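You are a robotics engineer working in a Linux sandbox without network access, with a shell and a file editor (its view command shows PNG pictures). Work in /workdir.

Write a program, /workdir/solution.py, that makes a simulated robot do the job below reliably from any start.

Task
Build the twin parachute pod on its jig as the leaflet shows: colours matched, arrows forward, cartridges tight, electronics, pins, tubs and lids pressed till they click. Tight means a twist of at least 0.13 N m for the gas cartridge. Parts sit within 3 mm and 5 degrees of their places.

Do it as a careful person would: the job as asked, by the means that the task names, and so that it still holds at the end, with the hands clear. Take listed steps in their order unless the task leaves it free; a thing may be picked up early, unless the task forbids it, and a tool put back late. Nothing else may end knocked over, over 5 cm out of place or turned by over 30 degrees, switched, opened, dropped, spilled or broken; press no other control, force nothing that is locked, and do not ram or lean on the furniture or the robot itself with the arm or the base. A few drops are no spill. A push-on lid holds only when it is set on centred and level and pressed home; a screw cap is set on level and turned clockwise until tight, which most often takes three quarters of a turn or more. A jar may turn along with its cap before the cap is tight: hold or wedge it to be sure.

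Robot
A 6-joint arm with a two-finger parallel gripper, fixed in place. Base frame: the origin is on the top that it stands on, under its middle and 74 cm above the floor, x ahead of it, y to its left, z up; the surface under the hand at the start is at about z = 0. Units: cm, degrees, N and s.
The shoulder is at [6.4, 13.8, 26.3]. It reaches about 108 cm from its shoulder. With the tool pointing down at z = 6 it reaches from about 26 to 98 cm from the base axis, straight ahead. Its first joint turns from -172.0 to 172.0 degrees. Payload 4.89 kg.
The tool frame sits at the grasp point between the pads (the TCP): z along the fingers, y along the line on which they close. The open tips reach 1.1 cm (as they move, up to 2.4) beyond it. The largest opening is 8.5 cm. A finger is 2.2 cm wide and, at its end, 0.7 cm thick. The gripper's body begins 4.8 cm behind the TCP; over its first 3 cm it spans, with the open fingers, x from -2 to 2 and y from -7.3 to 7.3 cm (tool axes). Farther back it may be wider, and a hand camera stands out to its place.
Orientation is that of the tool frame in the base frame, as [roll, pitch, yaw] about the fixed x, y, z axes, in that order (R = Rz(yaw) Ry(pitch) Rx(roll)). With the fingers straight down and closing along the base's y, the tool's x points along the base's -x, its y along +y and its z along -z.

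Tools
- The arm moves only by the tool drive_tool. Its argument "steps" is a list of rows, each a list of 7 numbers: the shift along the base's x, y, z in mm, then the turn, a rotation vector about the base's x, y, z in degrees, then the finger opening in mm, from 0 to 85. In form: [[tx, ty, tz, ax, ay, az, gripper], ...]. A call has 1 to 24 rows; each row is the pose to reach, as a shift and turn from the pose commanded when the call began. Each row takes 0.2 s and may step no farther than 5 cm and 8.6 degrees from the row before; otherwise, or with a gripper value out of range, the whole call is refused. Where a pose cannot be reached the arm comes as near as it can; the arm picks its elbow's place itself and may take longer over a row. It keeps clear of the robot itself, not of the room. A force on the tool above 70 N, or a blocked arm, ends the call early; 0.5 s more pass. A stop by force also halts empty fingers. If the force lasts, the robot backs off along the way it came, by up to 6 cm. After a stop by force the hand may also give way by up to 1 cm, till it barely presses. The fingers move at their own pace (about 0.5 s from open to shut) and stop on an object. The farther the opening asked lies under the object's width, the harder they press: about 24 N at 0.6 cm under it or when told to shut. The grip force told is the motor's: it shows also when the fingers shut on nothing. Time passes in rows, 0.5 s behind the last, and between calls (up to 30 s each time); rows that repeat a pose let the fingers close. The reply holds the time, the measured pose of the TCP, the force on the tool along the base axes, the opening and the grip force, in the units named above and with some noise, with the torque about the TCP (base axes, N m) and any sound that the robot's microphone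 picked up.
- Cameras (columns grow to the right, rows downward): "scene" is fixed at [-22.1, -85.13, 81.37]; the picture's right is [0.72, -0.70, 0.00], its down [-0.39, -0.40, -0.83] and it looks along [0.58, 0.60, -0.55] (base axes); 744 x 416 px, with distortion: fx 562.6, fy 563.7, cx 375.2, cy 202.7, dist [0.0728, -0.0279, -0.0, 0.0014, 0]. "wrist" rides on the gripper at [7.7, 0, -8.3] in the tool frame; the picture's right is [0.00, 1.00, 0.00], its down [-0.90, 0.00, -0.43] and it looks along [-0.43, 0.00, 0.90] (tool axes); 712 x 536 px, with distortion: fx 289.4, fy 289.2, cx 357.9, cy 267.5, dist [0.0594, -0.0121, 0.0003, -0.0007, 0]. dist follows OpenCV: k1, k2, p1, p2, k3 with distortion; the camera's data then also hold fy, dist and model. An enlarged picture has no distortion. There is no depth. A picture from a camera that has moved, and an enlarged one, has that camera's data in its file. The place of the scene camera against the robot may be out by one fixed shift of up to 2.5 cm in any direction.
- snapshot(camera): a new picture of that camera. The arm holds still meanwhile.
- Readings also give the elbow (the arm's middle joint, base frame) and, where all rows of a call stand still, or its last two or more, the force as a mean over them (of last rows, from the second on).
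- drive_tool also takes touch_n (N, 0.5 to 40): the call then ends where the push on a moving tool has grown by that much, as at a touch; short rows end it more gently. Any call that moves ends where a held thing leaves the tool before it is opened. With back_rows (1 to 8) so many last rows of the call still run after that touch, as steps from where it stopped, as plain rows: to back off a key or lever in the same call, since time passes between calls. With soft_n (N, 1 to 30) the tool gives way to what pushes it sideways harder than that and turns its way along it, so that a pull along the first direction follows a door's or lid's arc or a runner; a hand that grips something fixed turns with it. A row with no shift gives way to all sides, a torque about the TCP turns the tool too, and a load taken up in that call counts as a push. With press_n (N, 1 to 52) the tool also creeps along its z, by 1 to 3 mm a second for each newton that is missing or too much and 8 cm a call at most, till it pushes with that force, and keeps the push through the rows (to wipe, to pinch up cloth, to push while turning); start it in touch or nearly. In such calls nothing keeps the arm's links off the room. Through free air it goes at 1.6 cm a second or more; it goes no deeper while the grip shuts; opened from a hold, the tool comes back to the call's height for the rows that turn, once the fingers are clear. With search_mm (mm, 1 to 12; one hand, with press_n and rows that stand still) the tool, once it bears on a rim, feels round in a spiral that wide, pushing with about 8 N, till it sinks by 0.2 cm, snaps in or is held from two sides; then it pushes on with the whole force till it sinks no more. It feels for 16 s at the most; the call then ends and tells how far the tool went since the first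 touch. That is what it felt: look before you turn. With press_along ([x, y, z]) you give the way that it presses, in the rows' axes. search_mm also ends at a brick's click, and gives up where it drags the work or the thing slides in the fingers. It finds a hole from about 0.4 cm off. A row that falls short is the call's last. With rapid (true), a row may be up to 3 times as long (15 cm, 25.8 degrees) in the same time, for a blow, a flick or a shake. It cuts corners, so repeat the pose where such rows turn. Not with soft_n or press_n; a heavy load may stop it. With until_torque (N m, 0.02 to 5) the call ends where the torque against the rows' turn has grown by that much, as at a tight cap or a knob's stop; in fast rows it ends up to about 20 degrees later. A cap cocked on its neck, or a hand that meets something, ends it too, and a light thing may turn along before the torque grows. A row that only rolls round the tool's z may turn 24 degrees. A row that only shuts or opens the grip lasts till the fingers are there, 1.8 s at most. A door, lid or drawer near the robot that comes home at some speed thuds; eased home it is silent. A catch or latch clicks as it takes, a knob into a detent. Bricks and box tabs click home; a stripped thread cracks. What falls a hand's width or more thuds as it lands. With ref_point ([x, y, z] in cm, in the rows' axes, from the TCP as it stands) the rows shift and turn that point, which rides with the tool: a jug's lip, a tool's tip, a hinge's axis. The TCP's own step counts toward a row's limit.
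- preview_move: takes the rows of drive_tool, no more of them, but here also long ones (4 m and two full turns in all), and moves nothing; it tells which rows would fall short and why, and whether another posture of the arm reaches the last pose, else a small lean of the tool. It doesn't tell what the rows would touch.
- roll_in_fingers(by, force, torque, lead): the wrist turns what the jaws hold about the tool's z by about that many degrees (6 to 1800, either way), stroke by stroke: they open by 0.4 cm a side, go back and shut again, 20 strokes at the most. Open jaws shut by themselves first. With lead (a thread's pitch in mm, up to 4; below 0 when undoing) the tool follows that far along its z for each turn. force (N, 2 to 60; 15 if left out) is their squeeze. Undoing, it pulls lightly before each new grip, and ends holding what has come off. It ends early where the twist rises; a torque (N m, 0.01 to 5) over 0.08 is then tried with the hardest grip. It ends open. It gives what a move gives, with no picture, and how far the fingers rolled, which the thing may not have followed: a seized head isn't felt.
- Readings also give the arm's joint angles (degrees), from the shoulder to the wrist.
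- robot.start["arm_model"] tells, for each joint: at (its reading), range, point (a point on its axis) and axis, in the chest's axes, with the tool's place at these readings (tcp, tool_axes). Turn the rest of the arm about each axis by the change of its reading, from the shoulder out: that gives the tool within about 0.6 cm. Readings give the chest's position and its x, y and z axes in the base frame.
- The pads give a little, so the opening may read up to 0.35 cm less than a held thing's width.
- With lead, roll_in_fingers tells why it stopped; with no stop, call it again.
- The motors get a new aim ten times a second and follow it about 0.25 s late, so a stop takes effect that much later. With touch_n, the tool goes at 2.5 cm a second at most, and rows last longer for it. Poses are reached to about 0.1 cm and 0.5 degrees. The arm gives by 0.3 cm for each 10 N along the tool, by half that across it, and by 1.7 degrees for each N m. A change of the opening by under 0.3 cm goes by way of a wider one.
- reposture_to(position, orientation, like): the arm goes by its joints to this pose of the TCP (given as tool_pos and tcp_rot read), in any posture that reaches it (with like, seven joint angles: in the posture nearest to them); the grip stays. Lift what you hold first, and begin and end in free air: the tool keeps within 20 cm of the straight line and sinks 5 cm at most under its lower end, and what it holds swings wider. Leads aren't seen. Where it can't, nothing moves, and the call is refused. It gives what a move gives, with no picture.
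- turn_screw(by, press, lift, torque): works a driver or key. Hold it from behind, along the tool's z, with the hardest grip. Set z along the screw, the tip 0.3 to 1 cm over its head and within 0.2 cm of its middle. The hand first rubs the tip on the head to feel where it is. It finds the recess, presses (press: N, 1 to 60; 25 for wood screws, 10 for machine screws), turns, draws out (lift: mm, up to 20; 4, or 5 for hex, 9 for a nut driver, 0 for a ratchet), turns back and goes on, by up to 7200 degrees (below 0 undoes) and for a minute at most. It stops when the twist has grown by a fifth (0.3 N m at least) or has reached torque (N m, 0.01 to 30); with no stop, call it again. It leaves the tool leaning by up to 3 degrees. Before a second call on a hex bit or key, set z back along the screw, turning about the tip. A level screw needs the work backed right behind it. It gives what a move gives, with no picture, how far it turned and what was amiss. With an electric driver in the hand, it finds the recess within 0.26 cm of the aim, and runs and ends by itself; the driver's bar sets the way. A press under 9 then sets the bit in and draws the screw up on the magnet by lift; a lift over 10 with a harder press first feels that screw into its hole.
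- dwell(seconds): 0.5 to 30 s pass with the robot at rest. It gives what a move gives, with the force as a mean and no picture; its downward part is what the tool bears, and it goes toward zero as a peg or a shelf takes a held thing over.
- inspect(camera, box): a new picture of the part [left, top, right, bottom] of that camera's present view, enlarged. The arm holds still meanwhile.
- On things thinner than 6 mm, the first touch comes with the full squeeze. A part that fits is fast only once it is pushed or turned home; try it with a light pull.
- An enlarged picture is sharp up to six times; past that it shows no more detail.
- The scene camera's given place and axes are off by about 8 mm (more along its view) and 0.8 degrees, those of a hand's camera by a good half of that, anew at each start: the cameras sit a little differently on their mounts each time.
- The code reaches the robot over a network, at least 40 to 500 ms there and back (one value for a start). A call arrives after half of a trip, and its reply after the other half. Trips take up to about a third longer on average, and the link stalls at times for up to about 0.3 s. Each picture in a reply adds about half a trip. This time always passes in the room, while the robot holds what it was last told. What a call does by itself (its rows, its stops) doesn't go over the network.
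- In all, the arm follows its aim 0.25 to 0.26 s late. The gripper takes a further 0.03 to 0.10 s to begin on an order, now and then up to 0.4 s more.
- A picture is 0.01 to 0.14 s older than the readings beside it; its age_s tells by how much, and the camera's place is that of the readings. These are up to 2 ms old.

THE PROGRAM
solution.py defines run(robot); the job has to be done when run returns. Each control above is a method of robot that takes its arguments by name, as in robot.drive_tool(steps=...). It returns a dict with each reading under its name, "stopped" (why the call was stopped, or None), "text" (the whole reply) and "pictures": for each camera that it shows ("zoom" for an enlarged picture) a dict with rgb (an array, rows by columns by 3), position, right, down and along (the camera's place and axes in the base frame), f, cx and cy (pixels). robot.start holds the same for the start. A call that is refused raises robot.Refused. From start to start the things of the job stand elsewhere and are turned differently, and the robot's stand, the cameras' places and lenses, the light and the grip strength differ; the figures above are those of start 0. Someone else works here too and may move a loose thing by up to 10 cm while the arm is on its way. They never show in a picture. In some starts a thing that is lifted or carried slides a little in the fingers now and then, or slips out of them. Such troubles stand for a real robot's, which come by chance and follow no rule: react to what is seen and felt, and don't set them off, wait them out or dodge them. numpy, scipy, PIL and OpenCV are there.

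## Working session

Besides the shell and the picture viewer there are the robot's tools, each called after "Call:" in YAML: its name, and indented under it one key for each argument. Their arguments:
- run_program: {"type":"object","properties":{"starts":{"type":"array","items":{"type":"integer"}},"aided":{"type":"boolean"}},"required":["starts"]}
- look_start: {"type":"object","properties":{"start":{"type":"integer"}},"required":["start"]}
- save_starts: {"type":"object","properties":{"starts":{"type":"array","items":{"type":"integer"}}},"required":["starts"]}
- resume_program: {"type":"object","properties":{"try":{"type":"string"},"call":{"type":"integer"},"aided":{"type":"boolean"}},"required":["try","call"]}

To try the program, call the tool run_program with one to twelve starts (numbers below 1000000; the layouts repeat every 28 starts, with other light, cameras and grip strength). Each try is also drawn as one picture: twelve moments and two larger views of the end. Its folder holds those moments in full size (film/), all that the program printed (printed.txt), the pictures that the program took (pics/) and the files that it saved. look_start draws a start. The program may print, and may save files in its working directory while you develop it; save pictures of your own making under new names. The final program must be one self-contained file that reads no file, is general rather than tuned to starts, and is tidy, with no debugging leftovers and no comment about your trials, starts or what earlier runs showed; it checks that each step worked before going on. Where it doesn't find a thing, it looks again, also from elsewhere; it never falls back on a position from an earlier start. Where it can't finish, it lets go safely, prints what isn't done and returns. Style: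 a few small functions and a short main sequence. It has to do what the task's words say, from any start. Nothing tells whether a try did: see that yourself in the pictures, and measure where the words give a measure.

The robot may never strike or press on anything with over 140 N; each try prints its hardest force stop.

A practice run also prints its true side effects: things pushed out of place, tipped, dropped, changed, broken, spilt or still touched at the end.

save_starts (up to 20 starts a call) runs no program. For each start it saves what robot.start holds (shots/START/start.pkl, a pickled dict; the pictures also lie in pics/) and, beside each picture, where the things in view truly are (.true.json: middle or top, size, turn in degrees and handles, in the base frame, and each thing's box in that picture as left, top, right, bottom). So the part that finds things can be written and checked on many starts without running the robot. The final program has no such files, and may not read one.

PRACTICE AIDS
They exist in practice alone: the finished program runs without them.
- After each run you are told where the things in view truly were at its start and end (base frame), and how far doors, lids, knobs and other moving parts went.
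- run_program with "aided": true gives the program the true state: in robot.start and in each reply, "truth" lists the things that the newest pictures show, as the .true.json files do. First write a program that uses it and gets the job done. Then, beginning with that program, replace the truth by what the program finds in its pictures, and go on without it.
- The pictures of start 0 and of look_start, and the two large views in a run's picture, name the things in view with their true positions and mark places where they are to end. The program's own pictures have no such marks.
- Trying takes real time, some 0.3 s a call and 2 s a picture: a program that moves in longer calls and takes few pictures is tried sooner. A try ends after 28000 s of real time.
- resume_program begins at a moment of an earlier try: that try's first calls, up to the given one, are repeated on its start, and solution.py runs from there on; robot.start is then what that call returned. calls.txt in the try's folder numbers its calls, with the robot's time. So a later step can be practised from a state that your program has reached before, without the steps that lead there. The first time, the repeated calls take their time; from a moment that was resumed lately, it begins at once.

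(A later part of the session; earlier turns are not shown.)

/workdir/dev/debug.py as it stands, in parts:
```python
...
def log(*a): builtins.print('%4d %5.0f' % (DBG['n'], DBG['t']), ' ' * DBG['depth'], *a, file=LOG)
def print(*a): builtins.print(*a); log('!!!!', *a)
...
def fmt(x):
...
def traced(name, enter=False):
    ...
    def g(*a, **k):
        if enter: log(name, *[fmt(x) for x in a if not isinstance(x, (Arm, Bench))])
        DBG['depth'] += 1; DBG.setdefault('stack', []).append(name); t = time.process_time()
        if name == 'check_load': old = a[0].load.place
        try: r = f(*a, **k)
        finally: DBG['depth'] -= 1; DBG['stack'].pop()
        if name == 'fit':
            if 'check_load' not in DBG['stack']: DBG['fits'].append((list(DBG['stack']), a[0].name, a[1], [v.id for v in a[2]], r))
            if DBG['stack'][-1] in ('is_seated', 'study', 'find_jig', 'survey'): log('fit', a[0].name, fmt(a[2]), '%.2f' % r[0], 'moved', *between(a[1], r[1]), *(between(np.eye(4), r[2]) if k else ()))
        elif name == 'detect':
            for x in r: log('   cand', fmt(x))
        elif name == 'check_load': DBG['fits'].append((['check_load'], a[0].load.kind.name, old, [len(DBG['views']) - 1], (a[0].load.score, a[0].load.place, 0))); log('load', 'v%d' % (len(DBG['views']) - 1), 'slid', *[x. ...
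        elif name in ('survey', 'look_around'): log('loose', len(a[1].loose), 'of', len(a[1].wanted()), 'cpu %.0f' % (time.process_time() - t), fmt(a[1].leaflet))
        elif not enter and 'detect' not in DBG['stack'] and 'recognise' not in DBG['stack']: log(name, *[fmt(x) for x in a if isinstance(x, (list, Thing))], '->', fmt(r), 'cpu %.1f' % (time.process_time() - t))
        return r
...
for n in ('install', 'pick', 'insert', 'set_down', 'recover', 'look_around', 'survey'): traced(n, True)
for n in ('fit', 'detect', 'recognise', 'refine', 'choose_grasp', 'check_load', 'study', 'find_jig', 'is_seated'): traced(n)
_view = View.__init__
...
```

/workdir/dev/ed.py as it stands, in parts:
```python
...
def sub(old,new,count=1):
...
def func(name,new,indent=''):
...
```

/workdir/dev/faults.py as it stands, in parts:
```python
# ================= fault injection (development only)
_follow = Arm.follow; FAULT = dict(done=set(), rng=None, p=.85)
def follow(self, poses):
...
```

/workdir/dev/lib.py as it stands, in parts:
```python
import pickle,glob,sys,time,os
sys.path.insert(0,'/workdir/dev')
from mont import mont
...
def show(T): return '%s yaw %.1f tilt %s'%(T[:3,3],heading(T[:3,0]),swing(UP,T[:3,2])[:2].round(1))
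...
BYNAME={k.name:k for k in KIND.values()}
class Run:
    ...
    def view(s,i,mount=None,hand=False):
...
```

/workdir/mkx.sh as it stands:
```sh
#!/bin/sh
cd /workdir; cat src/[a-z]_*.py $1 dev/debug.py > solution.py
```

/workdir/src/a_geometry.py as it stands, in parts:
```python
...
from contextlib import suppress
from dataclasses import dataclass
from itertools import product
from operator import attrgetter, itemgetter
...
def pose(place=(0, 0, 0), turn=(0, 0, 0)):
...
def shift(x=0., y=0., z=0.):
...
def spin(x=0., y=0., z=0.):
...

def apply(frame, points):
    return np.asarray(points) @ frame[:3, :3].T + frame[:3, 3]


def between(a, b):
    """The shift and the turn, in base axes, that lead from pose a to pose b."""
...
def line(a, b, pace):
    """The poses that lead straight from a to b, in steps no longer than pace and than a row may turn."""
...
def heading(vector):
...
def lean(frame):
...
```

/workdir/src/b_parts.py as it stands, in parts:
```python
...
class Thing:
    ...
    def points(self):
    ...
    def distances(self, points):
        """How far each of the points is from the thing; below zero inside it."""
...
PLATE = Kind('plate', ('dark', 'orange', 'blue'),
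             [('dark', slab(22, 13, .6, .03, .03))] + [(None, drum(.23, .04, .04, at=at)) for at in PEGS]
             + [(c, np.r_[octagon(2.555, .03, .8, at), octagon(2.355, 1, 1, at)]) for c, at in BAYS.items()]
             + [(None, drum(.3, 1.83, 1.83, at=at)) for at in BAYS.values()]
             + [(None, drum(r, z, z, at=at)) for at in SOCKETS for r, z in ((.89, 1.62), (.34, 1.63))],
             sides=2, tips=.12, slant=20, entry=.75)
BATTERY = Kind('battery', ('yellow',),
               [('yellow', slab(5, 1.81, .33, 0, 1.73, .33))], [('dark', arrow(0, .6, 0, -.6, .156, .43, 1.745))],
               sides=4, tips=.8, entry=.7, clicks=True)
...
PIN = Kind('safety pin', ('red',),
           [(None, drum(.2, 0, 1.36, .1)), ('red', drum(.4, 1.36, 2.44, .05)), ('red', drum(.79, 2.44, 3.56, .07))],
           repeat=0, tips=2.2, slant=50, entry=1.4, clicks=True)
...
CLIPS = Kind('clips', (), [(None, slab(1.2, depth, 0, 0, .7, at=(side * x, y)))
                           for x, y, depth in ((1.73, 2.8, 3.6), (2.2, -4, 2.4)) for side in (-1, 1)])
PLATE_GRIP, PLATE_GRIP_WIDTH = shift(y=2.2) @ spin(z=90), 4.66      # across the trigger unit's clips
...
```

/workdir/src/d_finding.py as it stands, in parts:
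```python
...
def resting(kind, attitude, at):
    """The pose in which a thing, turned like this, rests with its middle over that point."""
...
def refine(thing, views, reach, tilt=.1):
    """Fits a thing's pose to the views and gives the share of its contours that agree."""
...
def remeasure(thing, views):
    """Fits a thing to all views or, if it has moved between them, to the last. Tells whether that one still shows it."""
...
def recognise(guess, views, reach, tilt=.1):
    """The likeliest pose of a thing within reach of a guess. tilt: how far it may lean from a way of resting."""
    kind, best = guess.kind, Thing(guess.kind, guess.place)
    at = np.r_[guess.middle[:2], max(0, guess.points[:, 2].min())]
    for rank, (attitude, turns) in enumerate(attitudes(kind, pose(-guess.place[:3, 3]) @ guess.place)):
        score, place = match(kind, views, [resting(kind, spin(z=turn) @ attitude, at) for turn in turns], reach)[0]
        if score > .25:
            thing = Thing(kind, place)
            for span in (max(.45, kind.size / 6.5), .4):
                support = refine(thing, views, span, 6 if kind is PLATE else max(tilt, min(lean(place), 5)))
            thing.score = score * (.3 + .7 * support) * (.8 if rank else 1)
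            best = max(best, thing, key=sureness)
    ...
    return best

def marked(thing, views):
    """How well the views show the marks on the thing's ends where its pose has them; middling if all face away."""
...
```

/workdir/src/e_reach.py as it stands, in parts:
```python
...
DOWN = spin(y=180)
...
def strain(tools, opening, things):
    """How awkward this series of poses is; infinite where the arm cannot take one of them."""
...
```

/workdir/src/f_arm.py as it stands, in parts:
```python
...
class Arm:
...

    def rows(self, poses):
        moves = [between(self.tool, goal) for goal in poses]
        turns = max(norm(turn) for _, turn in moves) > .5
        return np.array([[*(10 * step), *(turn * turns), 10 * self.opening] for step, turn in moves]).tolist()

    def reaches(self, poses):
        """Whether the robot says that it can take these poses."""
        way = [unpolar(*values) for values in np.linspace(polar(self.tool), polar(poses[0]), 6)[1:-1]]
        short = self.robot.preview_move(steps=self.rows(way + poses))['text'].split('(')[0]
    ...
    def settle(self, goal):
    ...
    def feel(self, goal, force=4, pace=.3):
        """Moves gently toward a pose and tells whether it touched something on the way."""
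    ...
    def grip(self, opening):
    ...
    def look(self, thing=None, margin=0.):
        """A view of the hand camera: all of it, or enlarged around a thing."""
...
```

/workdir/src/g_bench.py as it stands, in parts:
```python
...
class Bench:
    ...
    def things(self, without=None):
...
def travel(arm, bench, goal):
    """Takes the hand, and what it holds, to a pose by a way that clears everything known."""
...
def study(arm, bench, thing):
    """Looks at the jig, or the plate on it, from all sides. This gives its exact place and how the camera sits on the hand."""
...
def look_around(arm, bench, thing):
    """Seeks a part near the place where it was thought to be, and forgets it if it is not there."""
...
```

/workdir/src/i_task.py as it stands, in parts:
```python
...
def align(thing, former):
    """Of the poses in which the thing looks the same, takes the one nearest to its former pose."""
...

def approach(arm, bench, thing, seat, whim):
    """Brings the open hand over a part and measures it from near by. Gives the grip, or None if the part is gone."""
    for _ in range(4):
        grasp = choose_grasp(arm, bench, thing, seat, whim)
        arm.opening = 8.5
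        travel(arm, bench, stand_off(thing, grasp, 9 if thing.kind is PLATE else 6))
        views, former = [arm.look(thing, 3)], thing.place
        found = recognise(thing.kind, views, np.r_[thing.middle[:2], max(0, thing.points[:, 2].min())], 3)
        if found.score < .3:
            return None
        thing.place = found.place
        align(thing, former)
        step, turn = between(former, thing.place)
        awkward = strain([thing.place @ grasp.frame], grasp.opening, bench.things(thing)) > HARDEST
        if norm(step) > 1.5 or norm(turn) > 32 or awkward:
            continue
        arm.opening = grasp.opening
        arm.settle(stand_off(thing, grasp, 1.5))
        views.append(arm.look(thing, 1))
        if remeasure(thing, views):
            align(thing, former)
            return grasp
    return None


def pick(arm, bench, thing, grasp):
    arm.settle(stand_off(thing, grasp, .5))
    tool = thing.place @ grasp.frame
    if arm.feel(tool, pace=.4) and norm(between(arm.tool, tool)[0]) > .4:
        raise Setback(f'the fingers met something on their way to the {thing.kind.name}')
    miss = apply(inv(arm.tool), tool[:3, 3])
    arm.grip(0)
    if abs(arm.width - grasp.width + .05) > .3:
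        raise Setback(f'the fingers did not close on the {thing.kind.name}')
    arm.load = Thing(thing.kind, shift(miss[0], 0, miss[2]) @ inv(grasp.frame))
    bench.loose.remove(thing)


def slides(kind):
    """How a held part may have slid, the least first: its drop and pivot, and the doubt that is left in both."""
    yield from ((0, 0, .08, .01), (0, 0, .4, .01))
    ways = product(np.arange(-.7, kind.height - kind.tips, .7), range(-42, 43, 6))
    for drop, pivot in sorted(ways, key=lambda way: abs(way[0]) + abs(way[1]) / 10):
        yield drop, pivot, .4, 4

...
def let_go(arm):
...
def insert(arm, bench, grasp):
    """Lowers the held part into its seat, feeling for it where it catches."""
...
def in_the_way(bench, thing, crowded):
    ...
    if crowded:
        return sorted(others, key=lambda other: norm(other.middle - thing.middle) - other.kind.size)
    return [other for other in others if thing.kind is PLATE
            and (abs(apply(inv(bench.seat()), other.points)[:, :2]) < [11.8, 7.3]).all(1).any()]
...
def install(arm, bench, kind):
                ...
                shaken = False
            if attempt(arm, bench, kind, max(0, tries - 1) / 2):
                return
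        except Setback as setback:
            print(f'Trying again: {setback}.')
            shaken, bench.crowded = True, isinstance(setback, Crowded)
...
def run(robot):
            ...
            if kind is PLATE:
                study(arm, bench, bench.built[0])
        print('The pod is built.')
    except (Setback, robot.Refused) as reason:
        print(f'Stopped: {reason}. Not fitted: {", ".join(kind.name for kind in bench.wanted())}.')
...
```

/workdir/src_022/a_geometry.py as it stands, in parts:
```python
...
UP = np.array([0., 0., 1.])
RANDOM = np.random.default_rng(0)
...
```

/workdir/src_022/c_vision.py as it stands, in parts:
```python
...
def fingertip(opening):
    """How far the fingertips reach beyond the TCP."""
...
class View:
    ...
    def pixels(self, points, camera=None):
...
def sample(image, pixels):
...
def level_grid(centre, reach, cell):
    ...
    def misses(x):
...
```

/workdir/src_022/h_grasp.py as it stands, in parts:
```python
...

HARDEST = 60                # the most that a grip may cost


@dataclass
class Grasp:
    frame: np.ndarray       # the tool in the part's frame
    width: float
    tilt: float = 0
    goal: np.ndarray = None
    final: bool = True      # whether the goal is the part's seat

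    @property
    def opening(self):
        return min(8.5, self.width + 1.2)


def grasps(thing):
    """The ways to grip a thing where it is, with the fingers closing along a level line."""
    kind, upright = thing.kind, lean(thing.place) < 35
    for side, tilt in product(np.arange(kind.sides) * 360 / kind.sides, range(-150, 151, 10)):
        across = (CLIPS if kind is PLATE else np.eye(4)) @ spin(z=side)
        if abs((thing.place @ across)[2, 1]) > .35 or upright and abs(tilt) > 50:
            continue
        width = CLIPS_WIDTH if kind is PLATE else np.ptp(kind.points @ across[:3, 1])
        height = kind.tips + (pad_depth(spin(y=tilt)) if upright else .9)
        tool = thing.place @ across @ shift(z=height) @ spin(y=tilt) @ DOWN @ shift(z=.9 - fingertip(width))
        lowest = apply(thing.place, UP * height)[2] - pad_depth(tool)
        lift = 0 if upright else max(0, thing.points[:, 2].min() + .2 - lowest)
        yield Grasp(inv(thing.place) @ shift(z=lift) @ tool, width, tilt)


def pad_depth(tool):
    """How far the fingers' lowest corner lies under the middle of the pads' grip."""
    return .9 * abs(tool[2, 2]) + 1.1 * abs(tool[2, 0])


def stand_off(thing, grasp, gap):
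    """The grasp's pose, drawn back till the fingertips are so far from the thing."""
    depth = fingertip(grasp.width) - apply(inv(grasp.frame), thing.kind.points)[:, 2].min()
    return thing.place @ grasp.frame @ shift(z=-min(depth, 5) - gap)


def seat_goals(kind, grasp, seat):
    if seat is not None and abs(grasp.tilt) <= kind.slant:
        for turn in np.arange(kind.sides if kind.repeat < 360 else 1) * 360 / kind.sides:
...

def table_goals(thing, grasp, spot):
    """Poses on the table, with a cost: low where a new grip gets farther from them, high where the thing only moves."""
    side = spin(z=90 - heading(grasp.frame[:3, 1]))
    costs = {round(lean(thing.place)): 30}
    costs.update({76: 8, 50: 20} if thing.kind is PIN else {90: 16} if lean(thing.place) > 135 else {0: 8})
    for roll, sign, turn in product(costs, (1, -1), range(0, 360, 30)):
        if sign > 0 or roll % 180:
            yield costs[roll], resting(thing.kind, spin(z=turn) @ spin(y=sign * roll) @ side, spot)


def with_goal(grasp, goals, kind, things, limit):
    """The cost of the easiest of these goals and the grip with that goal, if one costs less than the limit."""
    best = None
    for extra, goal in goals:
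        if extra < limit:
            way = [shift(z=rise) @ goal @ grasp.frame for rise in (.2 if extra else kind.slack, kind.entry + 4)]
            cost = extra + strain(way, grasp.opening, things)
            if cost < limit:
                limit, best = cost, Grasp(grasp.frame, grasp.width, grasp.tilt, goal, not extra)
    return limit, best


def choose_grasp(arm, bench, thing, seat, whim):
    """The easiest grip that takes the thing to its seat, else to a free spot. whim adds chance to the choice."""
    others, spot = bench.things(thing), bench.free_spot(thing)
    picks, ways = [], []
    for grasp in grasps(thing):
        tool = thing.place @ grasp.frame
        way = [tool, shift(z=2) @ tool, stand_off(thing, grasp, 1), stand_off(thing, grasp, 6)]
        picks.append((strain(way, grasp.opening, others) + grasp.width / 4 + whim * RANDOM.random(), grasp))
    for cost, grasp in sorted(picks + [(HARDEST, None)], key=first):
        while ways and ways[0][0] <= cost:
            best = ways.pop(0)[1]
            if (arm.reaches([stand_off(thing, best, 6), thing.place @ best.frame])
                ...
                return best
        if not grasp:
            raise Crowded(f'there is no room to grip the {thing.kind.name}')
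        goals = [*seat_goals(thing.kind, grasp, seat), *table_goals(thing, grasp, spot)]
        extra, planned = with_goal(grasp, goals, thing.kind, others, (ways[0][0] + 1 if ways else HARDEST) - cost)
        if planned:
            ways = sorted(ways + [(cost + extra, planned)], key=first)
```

```bash
cd /workdir && cat > /tmp/e3.py <<'E'
import sys; sys.path.insert(0,'/workdir/dev')
from ed import *
func('rows','''
    def rows(self, poses):
        steps, turns = np.array([between(self.tool, goal) for goal in poses]).transpose(1, 0, 2)
        for before, turn in zip(turns, turns[1:]):
            if norm(turn - before) > 180:
                turn *= 1 - 360 / norm(turn)
        return np.c_[10 * steps, turns * (norm(turns, axis=1).max() > .5), [10 * self.opening] * len(poses)].tolist()
''','    ')
s=open('src/h_grasp.py').read()
s=s[:s.index('@dataclass')]+'''@dataclass
class Grasp:
    frame: np.ndarray       # the tool in the part's frame
    width: float
    tilt: float = 0
    rough: bool = False     # it only serves to take the part out of a tight place
    goal: np.ndarray = None
    final: bool = False     # whether the goal is the part's seat

    @property
    def opening(self):
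        return min(8.5, self.width + (.7 if self.rough else 1.2))


def grasps(thing):
    """The ways to grip a thing squarely where it is, with the fingers closing along a level line."""
    kind, upright = thing.kind, lean(thing.place) < 35
    for side, tilt in product(np.arange(kind.sides) * 360 / kind.sides, range(-150, 151, 10)):
        across = (PLATE_GRIP if kind is PLATE else np.eye(4)) @ spin(z=side)
        if abs((thing.place @ across)[2, 1]) > .35 or upright and abs(tilt) > 50:
            continue
        width = PLATE_GRIP_WIDTH if kind is PLATE else np.ptp(kind.points @ across[:3, 1])
        height = kind.tips + pad_depth(spin(y=tilt)) if upright else min(kind.tips + .9, kind.height - .5)
        tool = thing.place @ across @ shift(z=height) @ spin(y=tilt) @ DOWN @ shift(z=.9 - fingertip(width))
        lowest = apply(thing.place, UP * height)[2] - pad_depth(tool)
        lift = 0 if upright else max(0, thing.points[:, 2].min() + .2 - lowest)
        yield Grasp(inv(thing.place) @ shift(z=lift) @ tool, width, tilt)


def rough_grasps(thing):
    """The ways to grip a thing from above across whatever comes between the pads."""
    low, top = np.percentile(thing.points[:, 2], [0, 100])
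    bulk = apply(thing.place, UP * 2.9) if thing.kind is PIN else thing.middle
    pads = np.array(list(product(np.linspace(-1.1, 1.1, 9), np.arange(-5, 5, .1), (-.1, -.6, -1.1))))
    for turn, aside, share in product(range(0, 360, 15), (0, -.7, .7), (.65, .85)):
        tips = pose((*bulk[:2], top - min(share * (top - low), 4)), UP * turn) @ DOWN @ shift(x=aside)
        held = pads[thing.distances(apply(tips, pads)) < .05, 1]
        if len(held) and np.ptp(held) < 7.5:
            tool = tips @ shift(0, (held.min() + held.max()) / 2, -fingertip(np.ptp(held)))
            yield Grasp(inv(thing.place) @ tool, np.ptp(held), rough=True)


'''+s[s.index('def pad_depth'):]
open('src/h_grasp.py','w').write(s)
sub("if seat is not None and abs(grasp.tilt) <= kind.slant:","if seat is not None and not grasp.rough and abs(grasp.tilt) <= kind.slant:")
func('table_goals','''
def table_goals(thing, grasp, spot):
    """Poses on the table, with a cost: low where a new grip gets farther from them, high where the thing only moves."""
    side = spin(z=90 - heading(grasp.frame[:3, 1]))
    rolls = ({76: 8, 50: 20} if thing.kind is PIN else {0: 8, 20: 14, 40: 20} if lean(thing.place) < 135
             else {70: 14, 90: 18})
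    ways = [(cost, spin(y=sign * roll) @ side) for roll, cost in rolls.items() for sign in {1, -np.sign(roll) or 1}]
    for (cost, attitude), turn in product(ways * (not grasp.rough) + [(30, attitude_of(thing.place))], range(0, 360, 30)):
        yield cost, resting(thing.kind, spin(z=turn) @ attitude, spot)
''')
sub("pose(-guess.place[:3, 3]) @ guess.place","attitude_of(guess.place)")
sub('''def apply(frame, points):''','''def attitude_of(frame):
    return pose(-frame[:3, 3]) @ frame


def apply(frame, points):''')
func('with_goal','''
def with_goal(grasp, goals, kind, things, limit):
    """The cost of the easiest of these goals and the grip with that goal, if one costs less than the limit."""
    best = None
    for extra, goal in goals:
        if extra < limit:
            way = [shift(z=rise) @ goal @ grasp.frame for rise in (.2 if extra else kind.slack, kind.entry + 4)]
            cost = extra + strain(way, grasp.opening, things)
            if cost < limit and 45 < lean(goal) < 135:
                next_grip = pose(goal[:3, 3] + 2 * UP, UP * heading(goal[:3, 2])) @ spin(y=45) @ DOWN
                cost += min(15, strain([next_grip, next_grip @ shift(z=-8)], 4, things))
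            if cost < limit:
                limit, best = cost, replace(grasp, goal=goal, final=not extra)
    return limit, best


def pick_cost(bench, thing, grasp):
    """How awkward it is to take a thing up like this, and more so where that has failed before."""
    tool = thing.place @ grasp.frame
    way = [tool, shift(z=2) @ tool, stand_off(thing, grasp, 1), stand_off(thing, grasp, 6)]
    failures = sum(norm((tool - miss)[:3, 3]) < 1.5 and abs(tool[:3, 1] @ miss[:3, 1]) > .9 for miss in bench.misses)
    return strain(way, grasp.opening, bench.things(thing)) + grasp.width / 4 + 5 * grasp.rough + 6 * failures ** 2
''')
sub("import dataclass\n","import dataclass, replace\n")
sub('''    picks, ways = [], []
    for grasp in grasps(thing):
        tool = thing.place @ grasp.frame
        way = [tool, shift(z=2) @ tool, stand_off(thing, grasp, 1), stand_off(thing, grasp, 6)]
        picks.append((strain(way, grasp.opening, others) + grasp.width / 4 + whim * RANDOM.random(), grasp))
''','''    options = [*grasps(thing), *(rough_grasps(thing) if whim and thing.kind is not PLATE else ())]
    picks, ways = [(pick_cost(bench, thing, grasp) + whim * RANDOM.random(), grasp) for grasp in options], []
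''')
sub("HARDEST = 60 ","HARDEST = 70 ")

# ---- task
func('approach','''
def approach(arm, bench, thing, seat, whim):
    """Brings the open hand over a part and measures it from near by. Gives the grip, or None if the part is not as thought."""
    for _ in range(4):
        grasp = choose_grasp(arm, bench, thing, seat, whim)
        arm.opening = 8.5
        travel(arm, bench, stand_off(thing, grasp, 9 if thing.kind is PLATE else 6))
        views, former = [arm.look(thing, 3)], thing.place
        found = recognise(thing, views, 3)
        if found.score < .33 or found.place[:3, 2] @ former[:3, 2] < .8 or marked(found, views) < .5:
            return None
        thing.place = found.place
        align(thing, former)
        step, turn = between(former, thing.place)
        if norm(step) > 1.5 or norm(turn) > 32 or pick_cost(bench, thing, grasp) > HARDEST:
            continue
        arm.opening = grasp.opening
        arm.settle(stand_off(thing, grasp, 1.5))
        views.append(arm.look(thing, 1))
        if remeasure(thing, views):
            align(thing, former)
            return grasp
    return None
''')
func('pick','''
def pick(arm, bench, thing, grasp):
    """Grips a part and tells whether the fingers closed on it as they should."""
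    arm.settle(stand_off(thing, grasp, .5))
    tool = thing.place @ grasp.frame
    arm.feel(tool, pace=.4)
    miss = apply(inv(arm.tool), tool[:3, 3])
    if norm(miss) < .5:
        arm.grip(0)
        if (.5 if grasp.rough else grasp.width - .35) < arm.width < grasp.width + .25:
            arm.load = Thing(thing.kind, shift(miss[0], 0, miss[2]) @ inv(grasp.frame))
            bench.loose.remove(thing)
            return True
    print(f'Trying again: the fingers did not get hold of the {thing.kind.name}.')
    bench.misses.append(tool)
    arm.opening = grasp.opening
    let_go(arm)
    return False
''')
sub('''    if not grasp:
        look_around(arm, bench, thing)
        return False
    pick(arm, bench, thing, grasp)
''','''    if not (grasp and pick(arm, bench, thing, grasp)):
        look_around(arm, bench, thing)
        return False
''')
sub('''        return sorted(others, key=lambda other: norm(other.middle - thing.middle) - other.kind.size)
''','''        gaps = [(other.distances(thing.points).min() - other.kind.height / 2, other) for other in others]
        return [other for gap, other in sorted(gaps, key=first) if gap < 2.5 and other.kind is not PLATE]
''')
sub('''        except Setback as setback:
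            print(f'Trying again''','''        except (Setback, arm.robot.Refused) as setback:
            print(f'Trying again''')
sub("max(0, tries - 1) / 2","tries / 3")
sub('''                study(arm, bench, bench.built[0])
''','''                study(arm, bench, bench.built[0])
                bench.fixed.append(Thing(CLIPS, bench.built[0].place))
''')
sub("'is_seated'): traced(n)","'is_seated', 'examine', 'orient'): traced(n)")
sub("and 'recognise' not in DBG['stack']:","and 'recognise' not in DBG['stack'] and 'examine' not in DBG['stack']:")
sub("'->', fmt(r), 'cpu","'->', fmt(r), 'mark %.2f' % marked(r, a[1]) if name == 'recognise' else 'v%d' % (len(DBG['views']) - 1), 'cpu")
sub("if isinstance(x, (list, Thing))], '->'","if isinstance(x, list) or name == 'choose_grasp' and isinstance(x, Thing)], '->'")
E
python3 /tmp/e3.py; cat > dev/t20.py <<'E'
exec(open('/workdir/dev/lib.py').read())
res={}
for n in sorted(x.split('/')[-1] for p in sys.argv[1].split(',') for x in glob.glob('runs/'+p)):
    R=Run(n);done=set()
    for st,name,P0,ids,(s,P,_) in R.fits:
        if st[-2:]==['recognise','refine'] and 'detect' not in st and 'examine' not in st and ids[0] not in done:
            done.add(ids[0]);k=BYNAME[name];v=R.view(ids[0]);t0=Thing(k,P0)
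            o=min(v.truth[name],key=lambda o:norm(t0.middle-o['centre']))
            t=recognise(t0,[v],3);c=apply(t.place,UP*.75) if name=='plate' else t.middle;e=c-o['centre'];dt=lean(t.place)-o['tilt']
            mk=marked(t,[v]);mf=marked(Thing(k,t.place@spin(z=180)),[v])
            if norm(e)<1.5: res.setdefault(name,[]).append((t.score,norm(e[:2]),abs(e[2]),abs(dt),mk,mf))
            if (norm(e)>.5 or abs(dt)>5 or t.score<.55 or mk<.6) and t.score>.2: print(n[1:],'v%d'%ids[0],name,'s%.2f'%t.score,'mk %.2f'%mk,e,'dtilt %.0f'%dt)
for k,r in res.items(): r=np.array(r);print(k,len(r),'score',np.percentile(r[:,0],[0,50]),'err max',r[:,1:4].max(0),'mark min %.2f flip max %.2f'%(r[:,4].min(),r[:,5].max()))
E
python3 dev/t20.py '02[01]*'
```

```text
20_start0 v13 plate s0.53 mk 0.60 [ 0.   -0.04  0.02] dtilt 0
20_start1 v43 safety pin s0.47 mk 0.60 [-1.67  0.93  0.13] dtilt 18
20_start1 v58 gas cartridge s0.64 mk 0.58 [0.02 0.   0.04] dtilt 0
20_start4 v13 plate s0.53 mk 0.60 [-0.07 -0.04  0.06] dtilt 0
20_start6 v69 gas cartridge s0.76 mk 0.50 [ 0.03 -0.   -0.01] dtilt 0
20_start6 v78 gas cartridge s0.79 mk 0.51 [ 0.05 -0.07 -0.01] dtilt 0
20_start8 v39 safety pin s0.45 mk 0.60 [-0.99 -1.44 -0.1 ] dtilt 13
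21_start11 v17 plate s0.54 mk 0.60 [-0.04  0.    0.02] dtilt -0
21_start11 v80 gas cartridge s0.79 mk 0.50 [-0.01  0.06 -0.06] dtilt 0
21_start11 v84 gas cartridge s0.77 mk 0.50 [-0.01 -0.03 -0.07] dtilt 0
21_start11 v88 gas cartridge s0.77 mk 0.54 [-0.01  0.02 -0.1 ] dtilt 0
21_start11 v92 gas cartridge s0.76 mk 0.50 [ 0.04 -0.   -0.06] dtilt 0
21_start11 v96 gas cartridge s0.79 mk 0.49 [-0.01 -0.   -0.06] dtilt 0
21_start11 v100 gas cartridge s0.77 mk 0.50 [-0.01 -0.05 -0.06] dtilt 0
21_start11 v104 gas cartridge s0.79 mk 0.52 [-0.01 -0.03 -0.05] dtilt 0
21_start11 v108 gas cartridge s0.77 mk 0.50 [ 0.05 -0.04 -0.07] dtilt 0
21_start11 v112 gas cartridge s0.76 mk 0.49 [-0.01 -0.02 -0.09] dtilt 0
21_start11 v116 gas cartridge s0.75 mk 0.51 [-0.   -0.03 -0.07] dtilt 0
21_start11 v120 gas cartridge s0.78 mk 0.52 [ 0.04 -0.02 -0.05] dtilt 0
21_start11 v124 gas cartridge s0.75 mk 0.50 [ 0.02 -0.   -0.06] dtilt 0
21_start11 v128 gas cartridge s0.77 mk 0.50 [ 0.01 -0.03 -0.07] dtilt 0
21_start11 v132 gas cartridge s0.77 mk 0.51 [ 0.01 -0.03 -0.06] dtilt 0
21_start11 v136 gas cartridge s0.78 mk 0.53 [-0.02  0.01 -0.05] dtilt 0
21_start11 v140 gas cartridge s0.75 mk 0.51 [ 0.02 -0.06 -0.07] dtilt 0
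21_start11 v144 gas cartridge s0.78 mk 0.49 [ 0.06  0.07 -0.07] dtilt 0
21_start11 v148 gas cartridge s0.76 mk 0.50 [ 0.05 -0.   -0.05] dtilt 0
21_start11 v152 gas cartridge s0.78 mk 0.53 [ 0.01  0.02 -0.05] dtilt 0
21_start12 v13 plate s0.53 mk 0.60 [0.01 0.01 0.06] dtilt 0
21_start16 v49 gas cartridge s0.64 mk 0.53 [-0.03 -0.05  0.  ] dtilt 0
21_start18 v50 gas cartridge s0.62 mk 0.55 [ 0.01  0.03 -0.02] dtilt 0
plate 16 score [0.53 0.67] err max [0.14 0.14 0.46] mark min 0.60 flip max 0.60
battery 32 score [0.68 0.81] err max [0.22 0.23 0.06] mark min 0.64 flip max 0.93
trigger unit 18 score [0.77 0.84] err max [0.08 0.07 0.04] mark min 0.95 flip max 0.28
safety pin 37 score [0.63 0.88] err max [0.14 0.38 4.49] mark min 0.60 flip max 0.60
gas cartridge 56 score [0.62 0.74] err max [0.12 0.15 0.06] mark min 0.49 flip max 0.82
piston 27 score [0.8  0.87] err max [0.12 0.11 0.02] mark min 0.60 flip max 0.60
orange tub 13 score [0.73 0.82] err max [0.09 0.08 0.16] mark min 0.60 flip max 0.60
blue tub 14 score [0.7  0.82] err max [0.08 0.08 0.17] mark min 0.60 flip max 0.60
orange parachute 14 score [0.73 0.8 ] err max [0.13 0.21 0.06] mark min 0.60 flip max 0.60
blue parachute 13 score [0.58 0.73] err max [0.24 0.27 0.03] mark min 0.60 flip max 0.60
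orange lid 15 score [0.73 0.88] err max [0.11 0.13 0.04] mark min 0.89 flip max 0.32
blue lid 14 score [0.82 0.87] err max [0.15 0.13 0.03] mark min 0.95 flip max 0.31
```

```bash
cd /workdir && cat > dev/t27.py <<'E'
exec(open('/workdir/dev/lib.py').read())
ims=[];L=[];B=[]
for n in sorted(x.split('/')[-1] for x in glob.glob('runs/02[01]*')):
    R=Run(n);done=set()
    for st,name,P0,ids,(s,P,_) in R.fits:
        if st[-2:]==['recognise','refine'] and 'detect' not in st and ids[0] not in done and (name=='battery' or (n[2:],ids[0]) in (('0_start6',69),('1_start11',80),('1_start16',49),('0_start1',58))):
            done.add(ids[0]);k=BYNAME[name];v=R.view(ids[0]);t=recognise(Thing(k,P0),[v],3)
            mk=marked(t,[v]);mf=marked(Thing(k,t.place@spin(z=180)),[v])
            if name=='battery': B.append((round(mk,2),round(mf,2)))
            if mk<.8:
                o=min(v.truth[name],key=lambda o:norm(t.middle-o['centre']));print(n,ids,name,mk,mf,show(t.place),o['yaw'],o['tilt'])
                g=apply(t.place,level_grid(UP*k.height,1.5,.01));im=(255*(sample(v.rgb,v.pixels(g))[...,::-1].clip(0,255)/255)**.7).astype(np.uint8).copy()
                cv2.polylines(im,[np.int32(p[:,:2]*100+150) for _,p in k.marks if p[0,2]>0],True,(255,0,0));ims.append(im)
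print(np.array(B).T);cv2.imwrite('out/a.png',np.hstack(ims[:6]))
E
python3 dev/t27.py
```

```text
020_start1 [58] gas cartridge 0.57789177 0.57789177 [74.92 -7.9   0.04] yaw 34.0 tilt [ 0. -0.] -86.0 0
020_start6 [69] gas cartridge 0.49591509 0.49591509 [ 26.43 -92.3   -0.01] yaw 15.1 tilt [-0.  0.] 15.0 0
021_start11 [80] gas cartridge 0.49520048 0.49520048 [ -4.51 -56.84  -0.07] yaw 29.8 tilt [-0. -0.] -150.0 0
021_start16 [24] battery 0.6443482 0.93282384 [ 43.53 -40.29  -0.08] yaw 74.3 tilt [-0.  0.] -106.0 0
021_start16 [49] gas cartridge 0.5291343 0.5291343 [ 51.97 -69.45  -0.  ] yaw 43.1 tilt [0. 0.] -77.0 0
021_start7 [25] battery 0.6714108 0.8870362 [ 53.48 -19.06   0.05] yaw -87.2 tilt [-0. -0.] 93.0 0
[[0.92 0.93 0.92 0.93 0.92 0.94 0.93 0.95 0.9  0.89 0.9  0.91 0.9  0.91 0.93 0.93 0.91 0.92 0.93 0.92 0.91 0.64 0.92 0.92 0.93 0.94 0.93 0.67 0.93 0.9  0.91 0.9 ]
 [0.65 0.65 0.63 0.64 0.65 0.65 0.65 0.67 0.61 0.6  0.62 0.62 0.62 0.63 0.64 0.64 0.63 0.63 0.64 0.64 0.64 0.93 0.64 0.64 0.63 0.65 0.66 0.89 0.65 0.62 0.65 0.63]]
```

View /workdir/out/a.png

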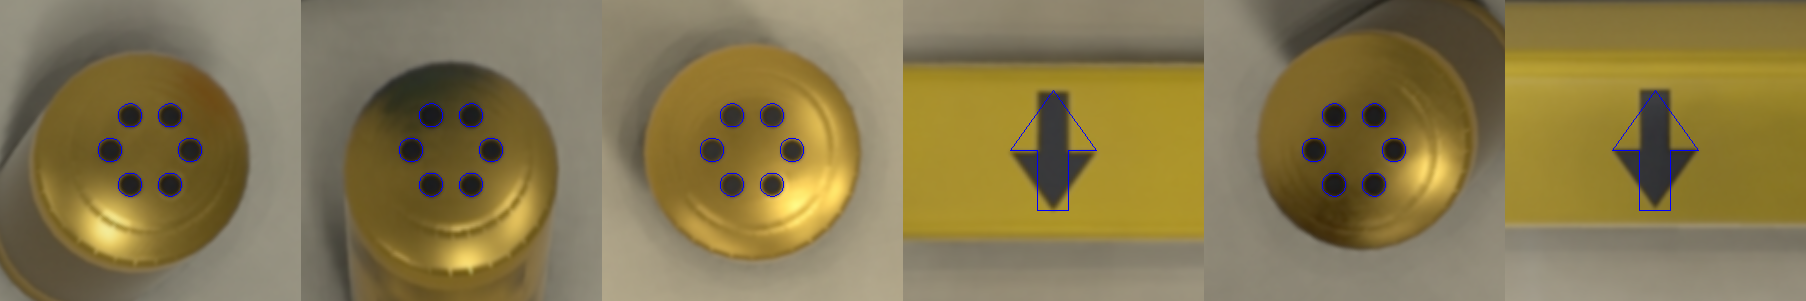

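```bash
cd /workdir && cat > /tmp/e4.py <<'E'
import sys; sys.path.insert(0,'/workdir/dev')
from ed import *
func('orient','''
def facing(thing, views):
    """Turns a thing about its own axis till its marks agree best with the views, and gives how well they do."""
    step = 180 if thing.kind.sides == 4 else 360 / thing.kind.sides
    places = [thing.place @ spin(z=turn) for turn in np.arange(0, thing.kind.repeat or 1, step)]
    score, thing.place = max(((marked(thing.kind, place, views), place) for place in places), key=first)
    return score


def orient(thing, views):
    """Of the ways up that give much the same outline, takes the one that the edges and the marks bear out best."""
    kind = thing.kind
    twins = [Thing(kind, thing.place @ pose(kind.middle, (roll, 0, 0)) @ pose(-kind.middle))
             for roll in range(0, 360, 90 if kind is BATTERY else 180)]
    return max(twins, key=lambda twin: refine(twin, views, .45, 10) + 2 * facing(twin, views) - lean(twin.place) / 1800)
''')
func('marked','''
def marked(kind, place, views):
    """How well the views show the marks on a thing's ends where this pose has them; middling if all face away."""
    scores = []
    for z, outward in ((0, -1), (kind.height, 1)):
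        marks = [np.int32(points[:, :2] / .04 + 50.5) for _, points in kind.marks if points[0, 2] == z]
        stencil = cv2.fillPoly(np.zeros((101, 101), np.uint8), marks, 1)
        x, y, width, depth = cv2.boundingRect(stencil)
        inner, outer = (np.s_[y - rim:y + depth + rim, x - rim:x + width + rim] for rim in (3, 8))
        for view in views:
            eye = apply(inv(place), view.camera[:3, 3]) - UP * z
            if marks and eye[2] * outward > .3 * norm(eye):
                face = np.log(sample(view.rgb, view.pixels(apply(place, level_grid(UP * z, 2, .04)))).mean(2) + 8)
                scores.append(abs(cv2.matchTemplate(face[outer], np.float32(stencil[inner]), cv2.TM_CCOEFF_NORMED)).max())
    return np.mean(scores or .6)
''')
sub('''        if found.score < .33 or found.place[:3, 2] @ former[:3, 2] < .8 or marked(found, views) < .5:
''','''        unmarked = thing.kind.repeat == 360 and facing(found, views) < .55
        if found.score < .33 or found.place[:3, 2] @ former[:3, 2] < .8 or unmarked:
''')
sub("marked(r, a[1])","marked(r.kind, r.place, a[1])")
E
python3 /tmp/e4.py; sed -i 's/marked(t,\[v\])/marked(k,t.place,[v])/; s/marked(Thing(k,t.place@spin(z=180)),\[v\])/marked(k,t.place@spin(z=180),[v])/' dev/t20.py; python3 dev/t20.py '021_start1[168]' | grep -E "^(gas|batt|trig|orange lid)"; sed -i 's/^_follow = Arm.follow; FAULT = dict(done=set(), rng=None, p=.85)/_follow = Arm.follow; FAULT = dict(done=set(range(0)), rng=None, p=.6)/' dev/faults.py; ./mkx.sh dev/faults.py
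```

```text
battery 4 score [0.68 0.81] err max [0.06 0.23 0.05] mark min 0.64 flip max 0.91
trigger unit 3 score [0.81 0.84] err max [0.08 0.06 0.03] mark min 0.97 flip max 0.23
gas cartridge 25 score [0.62 0.77] err max [0.12 0.15 0.06] mark min 0.63 flip max 0.78
orange lid 2 score [0.88 0.89] err max [0.09 0.09 0.04] mark min 0.94 flip max 0.31
```

Call:
run_program:
  starts: [25,26,27,22]
  aided: true

```text
start 25: the program ran to its end; ended at 1154 s after 698 calls; force stops 0; side effects: none; picture: runs/025_start25/film.png
truly, at the start (base frame, cm): carrier plate middle [46.9, -12.9, 3.0], turned 110.0 degrees; white piston middle [68.7, -39.6, 1.4], turned 126.0 degrees; orange packed parachute middle [72.6, -8.9, 2.7], turned -93.0 degrees; white piston middle [87.3, -35.7, 1.4], turned -98.0 degrees; blue packed parachute middle [74.8, -26.9, 1.9], turned 29.0 degrees; green trigger unit middle [56.0, 1.3, 1.0], turned -130.0 degrees; yellow backup battery middle [42.2, 8.0, 0.9], turned 1.0 degrees; gas cartridge middle [95.8, -43.6, 1.2], turned -9.0 degrees; gas cartridge middle [80.0, -31.0, 1.2], turned 122.0 degrees; orange tub middle [96.1, -28.4, 5.0], turned 130.0 degrees; blue tub middle [63.8, -48.2, 4.2], turned -141.0 degrees; orange lid middle [84.5, -60.0, 0.8], turned 145.0 degrees; blue lid middle [77.2, -45.6, 0.8], turned 132.0 degrees; red safety pin middle [43.3, 20.6, 1.8], turned -133.0 degrees; red safety pin middle [82.0, -12.3, 0.8], turned -22.0 degrees; leaflet middle [83.1, 4.6, 13.3], turned -44.0 degrees
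truly, at the end (base frame, cm): carrier plate middle [57.2, -29.1, 2.5], turned -45.0 degrees; white piston middle [68.7, -39.6, 1.4], turned 126.0 degrees; orange packed parachute middle [72.6, -8.9, 2.7], turned -93.0 degrees; white piston middle [87.3, -35.7, 1.4], turned -98.0 degrees; blue packed parachute middle [74.8, -26.9, 1.9], turned 29.0 degrees; green trigger unit middle [59.1, -27.2, 3.3], turned -45.0 degrees; yellow backup battery middle [54.4, -31.9, 1.7], turned -45.0 degrees; gas cartridge middle [95.8, -43.6, 1.2], turned -9.0 degrees; gas cartridge middle [80.0, -31.0, 1.2], turned 122.0 degrees; orange tub middle [96.1, -28.4, 5.0], turned 130.0 degrees; blue tub middle [63.8, -48.2, 4.2], turned -141.0 degrees; orange lid middle [84.5, -60.0, 0.8], turned 145.0 degrees; blue lid middle [77.2, -45.6, 0.8], turned 132.0 degrees; red safety pin middle [51.3, -35.0, 1.8], turned 52.0 degrees; red safety pin middle [82.0, -12.3, 0.8], turned -22.0 degrees
Trying again: the battery left the fingers.
Trying again: the safety pin left the fingers.
Trying again: a pose was out of reach.
Trying again: the safety pin left the fingers.
Trying again: the safety pin left the fingers.
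Trying again: a pose was out of reach.
Trying again: the safety pin left the fingers.
Trying again: the safety pin left the fingers.
Stopped: the safety pin could not be fitted. Not fitted: safety pin, safety pin, gas cartridge, gas cartridge, piston, piston, orange tub, blue tub, orange parachute, blue parachute, orange lid, blue lid.

start 26: the program ran to its end; ended at 3640 s after 1838 calls; force stops 1, the hardest at 70 N; side effects: none; picture: runs/025_start26/film.png
truly, at the start (base frame, cm): carrier plate middle [32.0, -18.8, 1.4], turned 143.0 degrees; white piston middle [68.6, -54.1, 1.4], turned 84.0 degrees; orange packed parachute middle [70.1, -14.3, 2.7], turned 61.0 degrees; white piston middle [70.9, -27.9, 1.4], turned -1.0 degrees; blue packed parachute middle [53.8, -53.8, 1.9], turned 28.0 degrees; green trigger unit middle [58.6, 3.3, 1.0], turned -19.0 degrees; yellow backup battery middle [36.5, 14.9, 0.9], turned 143.0 degrees; gas cartridge middle [61.7, -9.8, 1.2], turned -7.0 degrees; gas cartridge middle [55.6, -36.9, 1.2], turned 109.0 degrees; orange tub middle [40.2, -41.2, 5.0], turned -166.0 degrees; blue tub middle [66.1, -36.6, 4.2], turned 79.0 degrees; orange lid middle [76.4, -43.5, 0.8], turned 139.0 degrees; blue lid middle [81.1, -11.4, 0.8], turned -21.0 degrees; red safety pin middle [39.1, -8.1, 1.8], turned -13.0 degrees; red safety pin middle [49.4, -1.8, 1.8], turned -144.0 degrees; leaflet middle [67.7, 14.2, 13.3], turned -46.0 degrees
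truly, at the end (base frame, cm): carrier plate middle [54.1, -16.6, 3.1], turned -45.0 degrees; white piston middle [51.1, -10.2, 4.7], turned 138.0 degrees; orange packed parachute middle [70.1, -14.3, 2.7], turned 61.0 degrees; white piston middle [60.5, -19.4, 4.7], turned 15.0 degrees; blue packed parachute middle [53.8, -54.1, 1.9], turned 28.0 degrees; green trigger unit middle [56.0, -14.6, 3.3], turned -45.0 degrees; yellow backup battery middle [51.2, -19.4, 3.2], turned -45.0 degrees; orange tub middle [51.2, -10.2, 7.3], turned 45.0 degrees; blue tub middle [66.1, -36.6, 4.2], turned 79.0 degrees; orange lid middle [76.4, -43.5, 0.8], turned 139.0 degrees; blue lid middle [81.1, -11.4, 0.8], turned -21.0 degrees; red safety pin middle [46.1, -14.6, 4.3], turned 57.0 degrees; red safety pin middle [56.0, -24.5, 4.3], turned -144.0 degrees; leaflet middle [67.7, 14.2, 13.3], turned -46.0 degrees
Trying again: the battery left the fingers.
Trying again: the safety pin left the fingers.
Trying again: the safety pin did not click.
Trying again: the safety pin has slid too far in the fingers.
Trying again: the fingers did not get hold of the safety pin.
Trying again: the safety pin left the fingers.
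Trying again: the gas cartridge left the fingers.
Trying again: the piston left the fingers.
Trying again: the piston left the fingers.
Trying again: the orange tub left the fingers.
Trying again: no orange tub was found.
Trying again: no orange tub was found.
Trying again: no orange tub was found.
Trying again: no orange tub was found.
Trying again: no orange tub was found.
Trying again: no orange tub was found.
Trying again: no orange tub was found.
Trying again: no orange tub was found.
Trying again: no orange tub was found.
Trying again: no orange tub was found.
Trying again: no orange tub was found.
Trying again: no orange tub was found.
Trying again: no orange tub was found.
Trying again: the orange tub did not click.
Trying again: the orange tub did not click.
Stopped: the orange tub could not be fitted. Not fitted: orange tub, blue tub, orange parachute, blue parachute, orange lid, blue lid.

start 27: the program ran to its end; ended at 1810 s after 989 calls; force stops 0; side effects: none; picture: runs/025_start27/film.png
truly, at the start (base frame, cm): carrier plate middle [26.0, -21.0, 2.9], turned -90.0 degrees; white piston middle [27.2, -91.5, 1.4], turned -114.0 degrees; orange packed parachute middle [22.7, -80.3, 2.7], turned 57.0 degrees; white piston middle [32.2, -67.7, 1.4], turned -39.0 degrees; blue packed parachute middle [40.6, -65.0, 1.9], turned -124.0 degrees; green trigger unit middle [37.0, -21.7, 1.0], turned -142.0 degrees; yellow backup battery middle [40.5, -31.9, 0.9], turned -51.0 degrees; gas cartridge middle [13.4, -58.9, 1.2], turned -106.0 degrees; gas cartridge middle [15.0, -53.2, 1.2], turned -143.0 degrees; orange tub middle [50.6, -70.2, 5.0], turned 47.0 degrees; blue tub middle [36.2, -86.1, 4.2], turned -148.0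 degrees; orange lid middle [5.9, -72.1, 0.8], turned 164.0 degrees; blue lid middle [52.3, -81.1, 0.8], turned -146.0 degrees; red safety pin middle [43.3, -49.0, 1.8], turned 68.0 degrees; red safety pin middle [9.6, -35.4, 1.8], turned 114.0 degrees
truly, at the end (base frame, cm): carrier plate middle [31.5, -50.0, 3.1], turned -90.0 degrees; white piston middle [27.2, -91.5, 1.4], turned -114.0 degrees; orange packed parachute middle [22.7, -80.3, 2.7], turned 57.0 degrees; white piston middle [11.3, -57.9, 2.5], turned 1.0 degrees; blue packed parachute middle [40.6, -65.0, 1.9], turned -124.0 degrees; green trigger unit middle [34.3, -50.0, 3.7], turned -88.0 degrees; yellow backup battery middle [27.5, -50.0, 3.2], turned -90.0 degrees; gas cartridge middle [34.0, -43.5, 4.5], turned -135.0 degrees; gas cartridge middle [34.0, -56.5, 4.5], turned -72.0 degrees; orange tub middle [50.6, -70.2, 5.0], turned 47.0 degrees; blue tub middle [36.2, -86.1, 4.2], turned -148.0 degrees; orange lid middle [5.9, -72.1, 0.8], turned 164.0 degrees; blue lid middle [52.3, -81.1, 0.8], turned -146.0 degrees; red safety pin middle [27.3, -57.0, 4.3], turned -16.0 degrees; red safety pin middle [27.3, -43.0, 4.3], turned 42.0 degrees
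Trying again: the battery left the fingers.
Trying again: the safety pin left the fingers.
Trying again: the fingers did not get hold of the safety pin.
Trying again: the fingers did not get hold of the safety pin.
Trying again: the fingers did not get hold of the safety pin.
Trying again: the safety pin left the fingers.
Trying again: the gas cartridge left the fingers.
Trying again: a pose was out of reach.
Trying again: a pose was out of reach.
Trying again: a pose was out of reach.
Trying again: a pose was out of reach.
Trying again: a pose was out of reach.
Trying again: a pose was out of reach.
Trying again: a pose was out of reach.
Trying again: a pose was out of reach.
Trying again: the piston left the fingers.
Trying again: a pose was out of reach.
Trying again: a pose was out of reach.
Trying again: a pose was out of reach.
Trying again: a pose was out of reach.
Trying again: a pose was out of reach.
Trying again: a pose was out of reach.
Trying again: a pose was out of reach.
Trying again: a pose was out of reach.
Trying again: a pose was out of reach.
Trying again: a pose was out of reach.
Trying again: a pose was out of reach.
Trying again: a pose was out of reach.
Trying again: a pose was out of reach.
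Trying again: a pose was out of reach.
Trying again: a pose was out of reach.
Trying again: a pose was out of reach.
Trying again: a pose was out of reach.
Trying again: a pose was out of reach.
Trying again: a pose was out of reach.
Stopped: the piston could not be fitted. Not fitted: piston, piston, orange tub, blue tub, orange parachute, blue parachute, orange lid, blue lid.

start 22: the program ran to its end; ended at 1771 s after 970 calls; force stops 0; side effects: none; picture: runs/025_start22/film.png
truly, at the start (base frame, cm): carrier plate middle [36.8, 0.0, 2.9], turned -45.0 degrees; white piston middle [58.4, -33.3, 1.4], turned 57.0 degrees; orange packed parachute middle [72.6, -39.8, 2.7], turned -106.0 degrees; white piston middle [79.7, -32.6, 1.4], turned -7.0 degrees; blue packed parachute middle [98.8, -15.7, 1.9], turned 170.0 degrees; green trigger unit middle [53.1, -29.2, 1.0], turned 141.0 degrees; yellow backup battery middle [42.6, 22.2, 0.9], turned 68.0 degrees; gas cartridge middle [49.9, -24.5, 1.2], turned -122.0 degrees; gas cartridge middle [46.3, -17.5, 1.2], turned 144.0 degrees; orange tub middle [99.9, -36.6, 5.0], turned -94.0 degrees; blue tub middle [81.2, -55.6, 4.2], turned 84.0 degrees; orange lid middle [62.5, -44.4, 0.8], turned -160.0 degrees; blue lid middle [86.1, -23.5, 0.8], turned 127.0 degrees; red safety pin middle [71.5, -5.4, 1.8], turned -165.0 degrees; red safety pin middle [72.2, -12.3, 1.8], turned 148.0 degrees
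truly, at the end (base frame, cm): carrier plate middle [61.1, -16.6, 3.1], turned -45.0 degrees; green trigger unit middle [63.1, -14.6, 3.3], turned -45.0 degrees; yellow backup battery middle [58.3, -19.4, 3.2], turned -45.0 degrees; orange tub middle [58.3, -10.3, 7.3], turned -135.0 degrees; blue tub middle [67.5, -19.4, 6.5], turned 90.0 degrees; orange lid middle [58.3, -10.3, 12.5], turned -45.0 degrees; blue lid middle [67.5, -19.4, 10.9], turned -44.0 degrees; red safety pin middle [53.2, -14.6, 4.3], turned -67.0 degrees; red safety pin middle [63.1, -24.5, 4.3], turned 118.0 degrees; leaflet middle [75.8, 13.6, 13.3], turned -49.0 degrees
Trying again: the battery left the fingers.
Trying again: the safety pin left the fingers.
Trying again: the gas cartridge left the fingers.
Trying again: the gas cartridge left the fingers.
Trying again: the piston left the fingers.
Trying again: the piston left the fingers.
Trying again: the orange tub left the fingers.
Trying again: the orange parachute left the fingers.
Trying again: the orange parachute left the fingers.
Trying again: the orange lid left the fingers.
Trying again: the orange lid left the fingers.
Trying again: the blue lid left the fingers.
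The pod is built.
```

```bash
cd /workdir && grep -n "install" runs/025_start27/log.txt | awk '{printf "%s %s %s|", $2,$5,$6}'; echo; a=$(grep "install trigger" runs/025_start27/log.txt | awk '{print $1}'); ./sh_ 025_start27 $a $((a+32)) "load|>|seated|fit" 210 16; echo; grep "MOVED trigger" runs/025_start27/log.txt | sed 's/  */ /g' | cut -c1-120
```

```text
23 plate |83 battery |195 trigger unit|218 safety pin|464 safety pin|703 gas cartridge|763 gas cartridge|875 piston |
 195 323 MOVED battery [[27.3, -50.0, 6.3]] -> [27.5, -50.0, 3.2] 0
 195 323 fit battery [v47] .99 moved [-.01 .02 .1] [-0. .04 .27]
 195 323 is_seated -> True v47
 197 323 cg <trigger unit .61 [36.86 -21.61 .14] y-143.8 t[-0. 0.] ERR [-.14 .09 .1] yaw -142.0 tilt 0>  w3.0 tilt 0 final True> v47
 199 327 rec [v48] -> <trigger unit .88 [36.95 -21.67 .03] y-142.5 t[-0. 0.] ERR [-.05 .03 -0.] yaw -142.0 tilt 0> mark .97
 201 329 refine [v49] -> 1.00 v49
 201 329 refine [v48 v49] -> .99 v49
 201 329 pick <trigger unit .61 [36.95 -21.67 .01] y-142.5 t[0. 0.] ERR [-.05 .03 -.02] yaw -142.0 tilt 0> <grasp w3.0 tilt 0 final True>
 203 332 > drive {'touch_n': 4} [37.02, -21.68, 3.1] F [-.3, -.7, -.1] w 4.22 
 204 333 insert <grasp w3.0 tilt 0 final True>
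 206 334 load v50 slid [-0. -.03 .27] [1.16 0. .02] <trigger unit .99 [36.85 -21.64 1.73] y-142.6 t[.9 .9] ERR [-.04 .05 -0.] yaw -143.0 tilt 1> w 2.99
 208 338 load v51 slid [.06 0. -.08] [.04 0. -.01] <trigger unit .99 [34.35 -50.13 5.58] y-90.2 t[-.1 -.3] ERR [-.05 .07 .14] yaw -90.0 tilt 0> w 2.99
 211 342 > drive {'touch_n': 3} [34.32, -50.03, 6.39] F [-.4, .2, 2.1] w 2.99 row 3: touch ro
 212 346 > drive {'press_n': 16, 'search_mm': 4} [34.2, -49.95, 5.69] F [.3, -.1, .8] w 2.99 went: [-.08, .02, -.68] ; heard: snap ; row 6: it sank and bears again, or is held from two sides; the commanded pose
 213 348 > drive {'press_n': 1, 'soft_n': 1} [34.2, -49.96, 5.69] F [.2, 1.2, 3.7] w 2.99 
 218 354 MOVED trigger unit [[34.4, -50.2, 6.4]] -> [34.3, -50.0, 3.3] 0

 218 354 MOVED trigger unit [[34.4, -50.2, 6.4]] -> [34.3, -50.0, 3.3] 0
 378 625 MOVED trigger unit [[34.3, -50.0, 3.3]] -> [34.1, -50.2, 4.0] 24
 380 629 MOVED trigger unit [[34.1, -50.2, 4.0]] -> [34.2, -50.0, 3.7] 11
```

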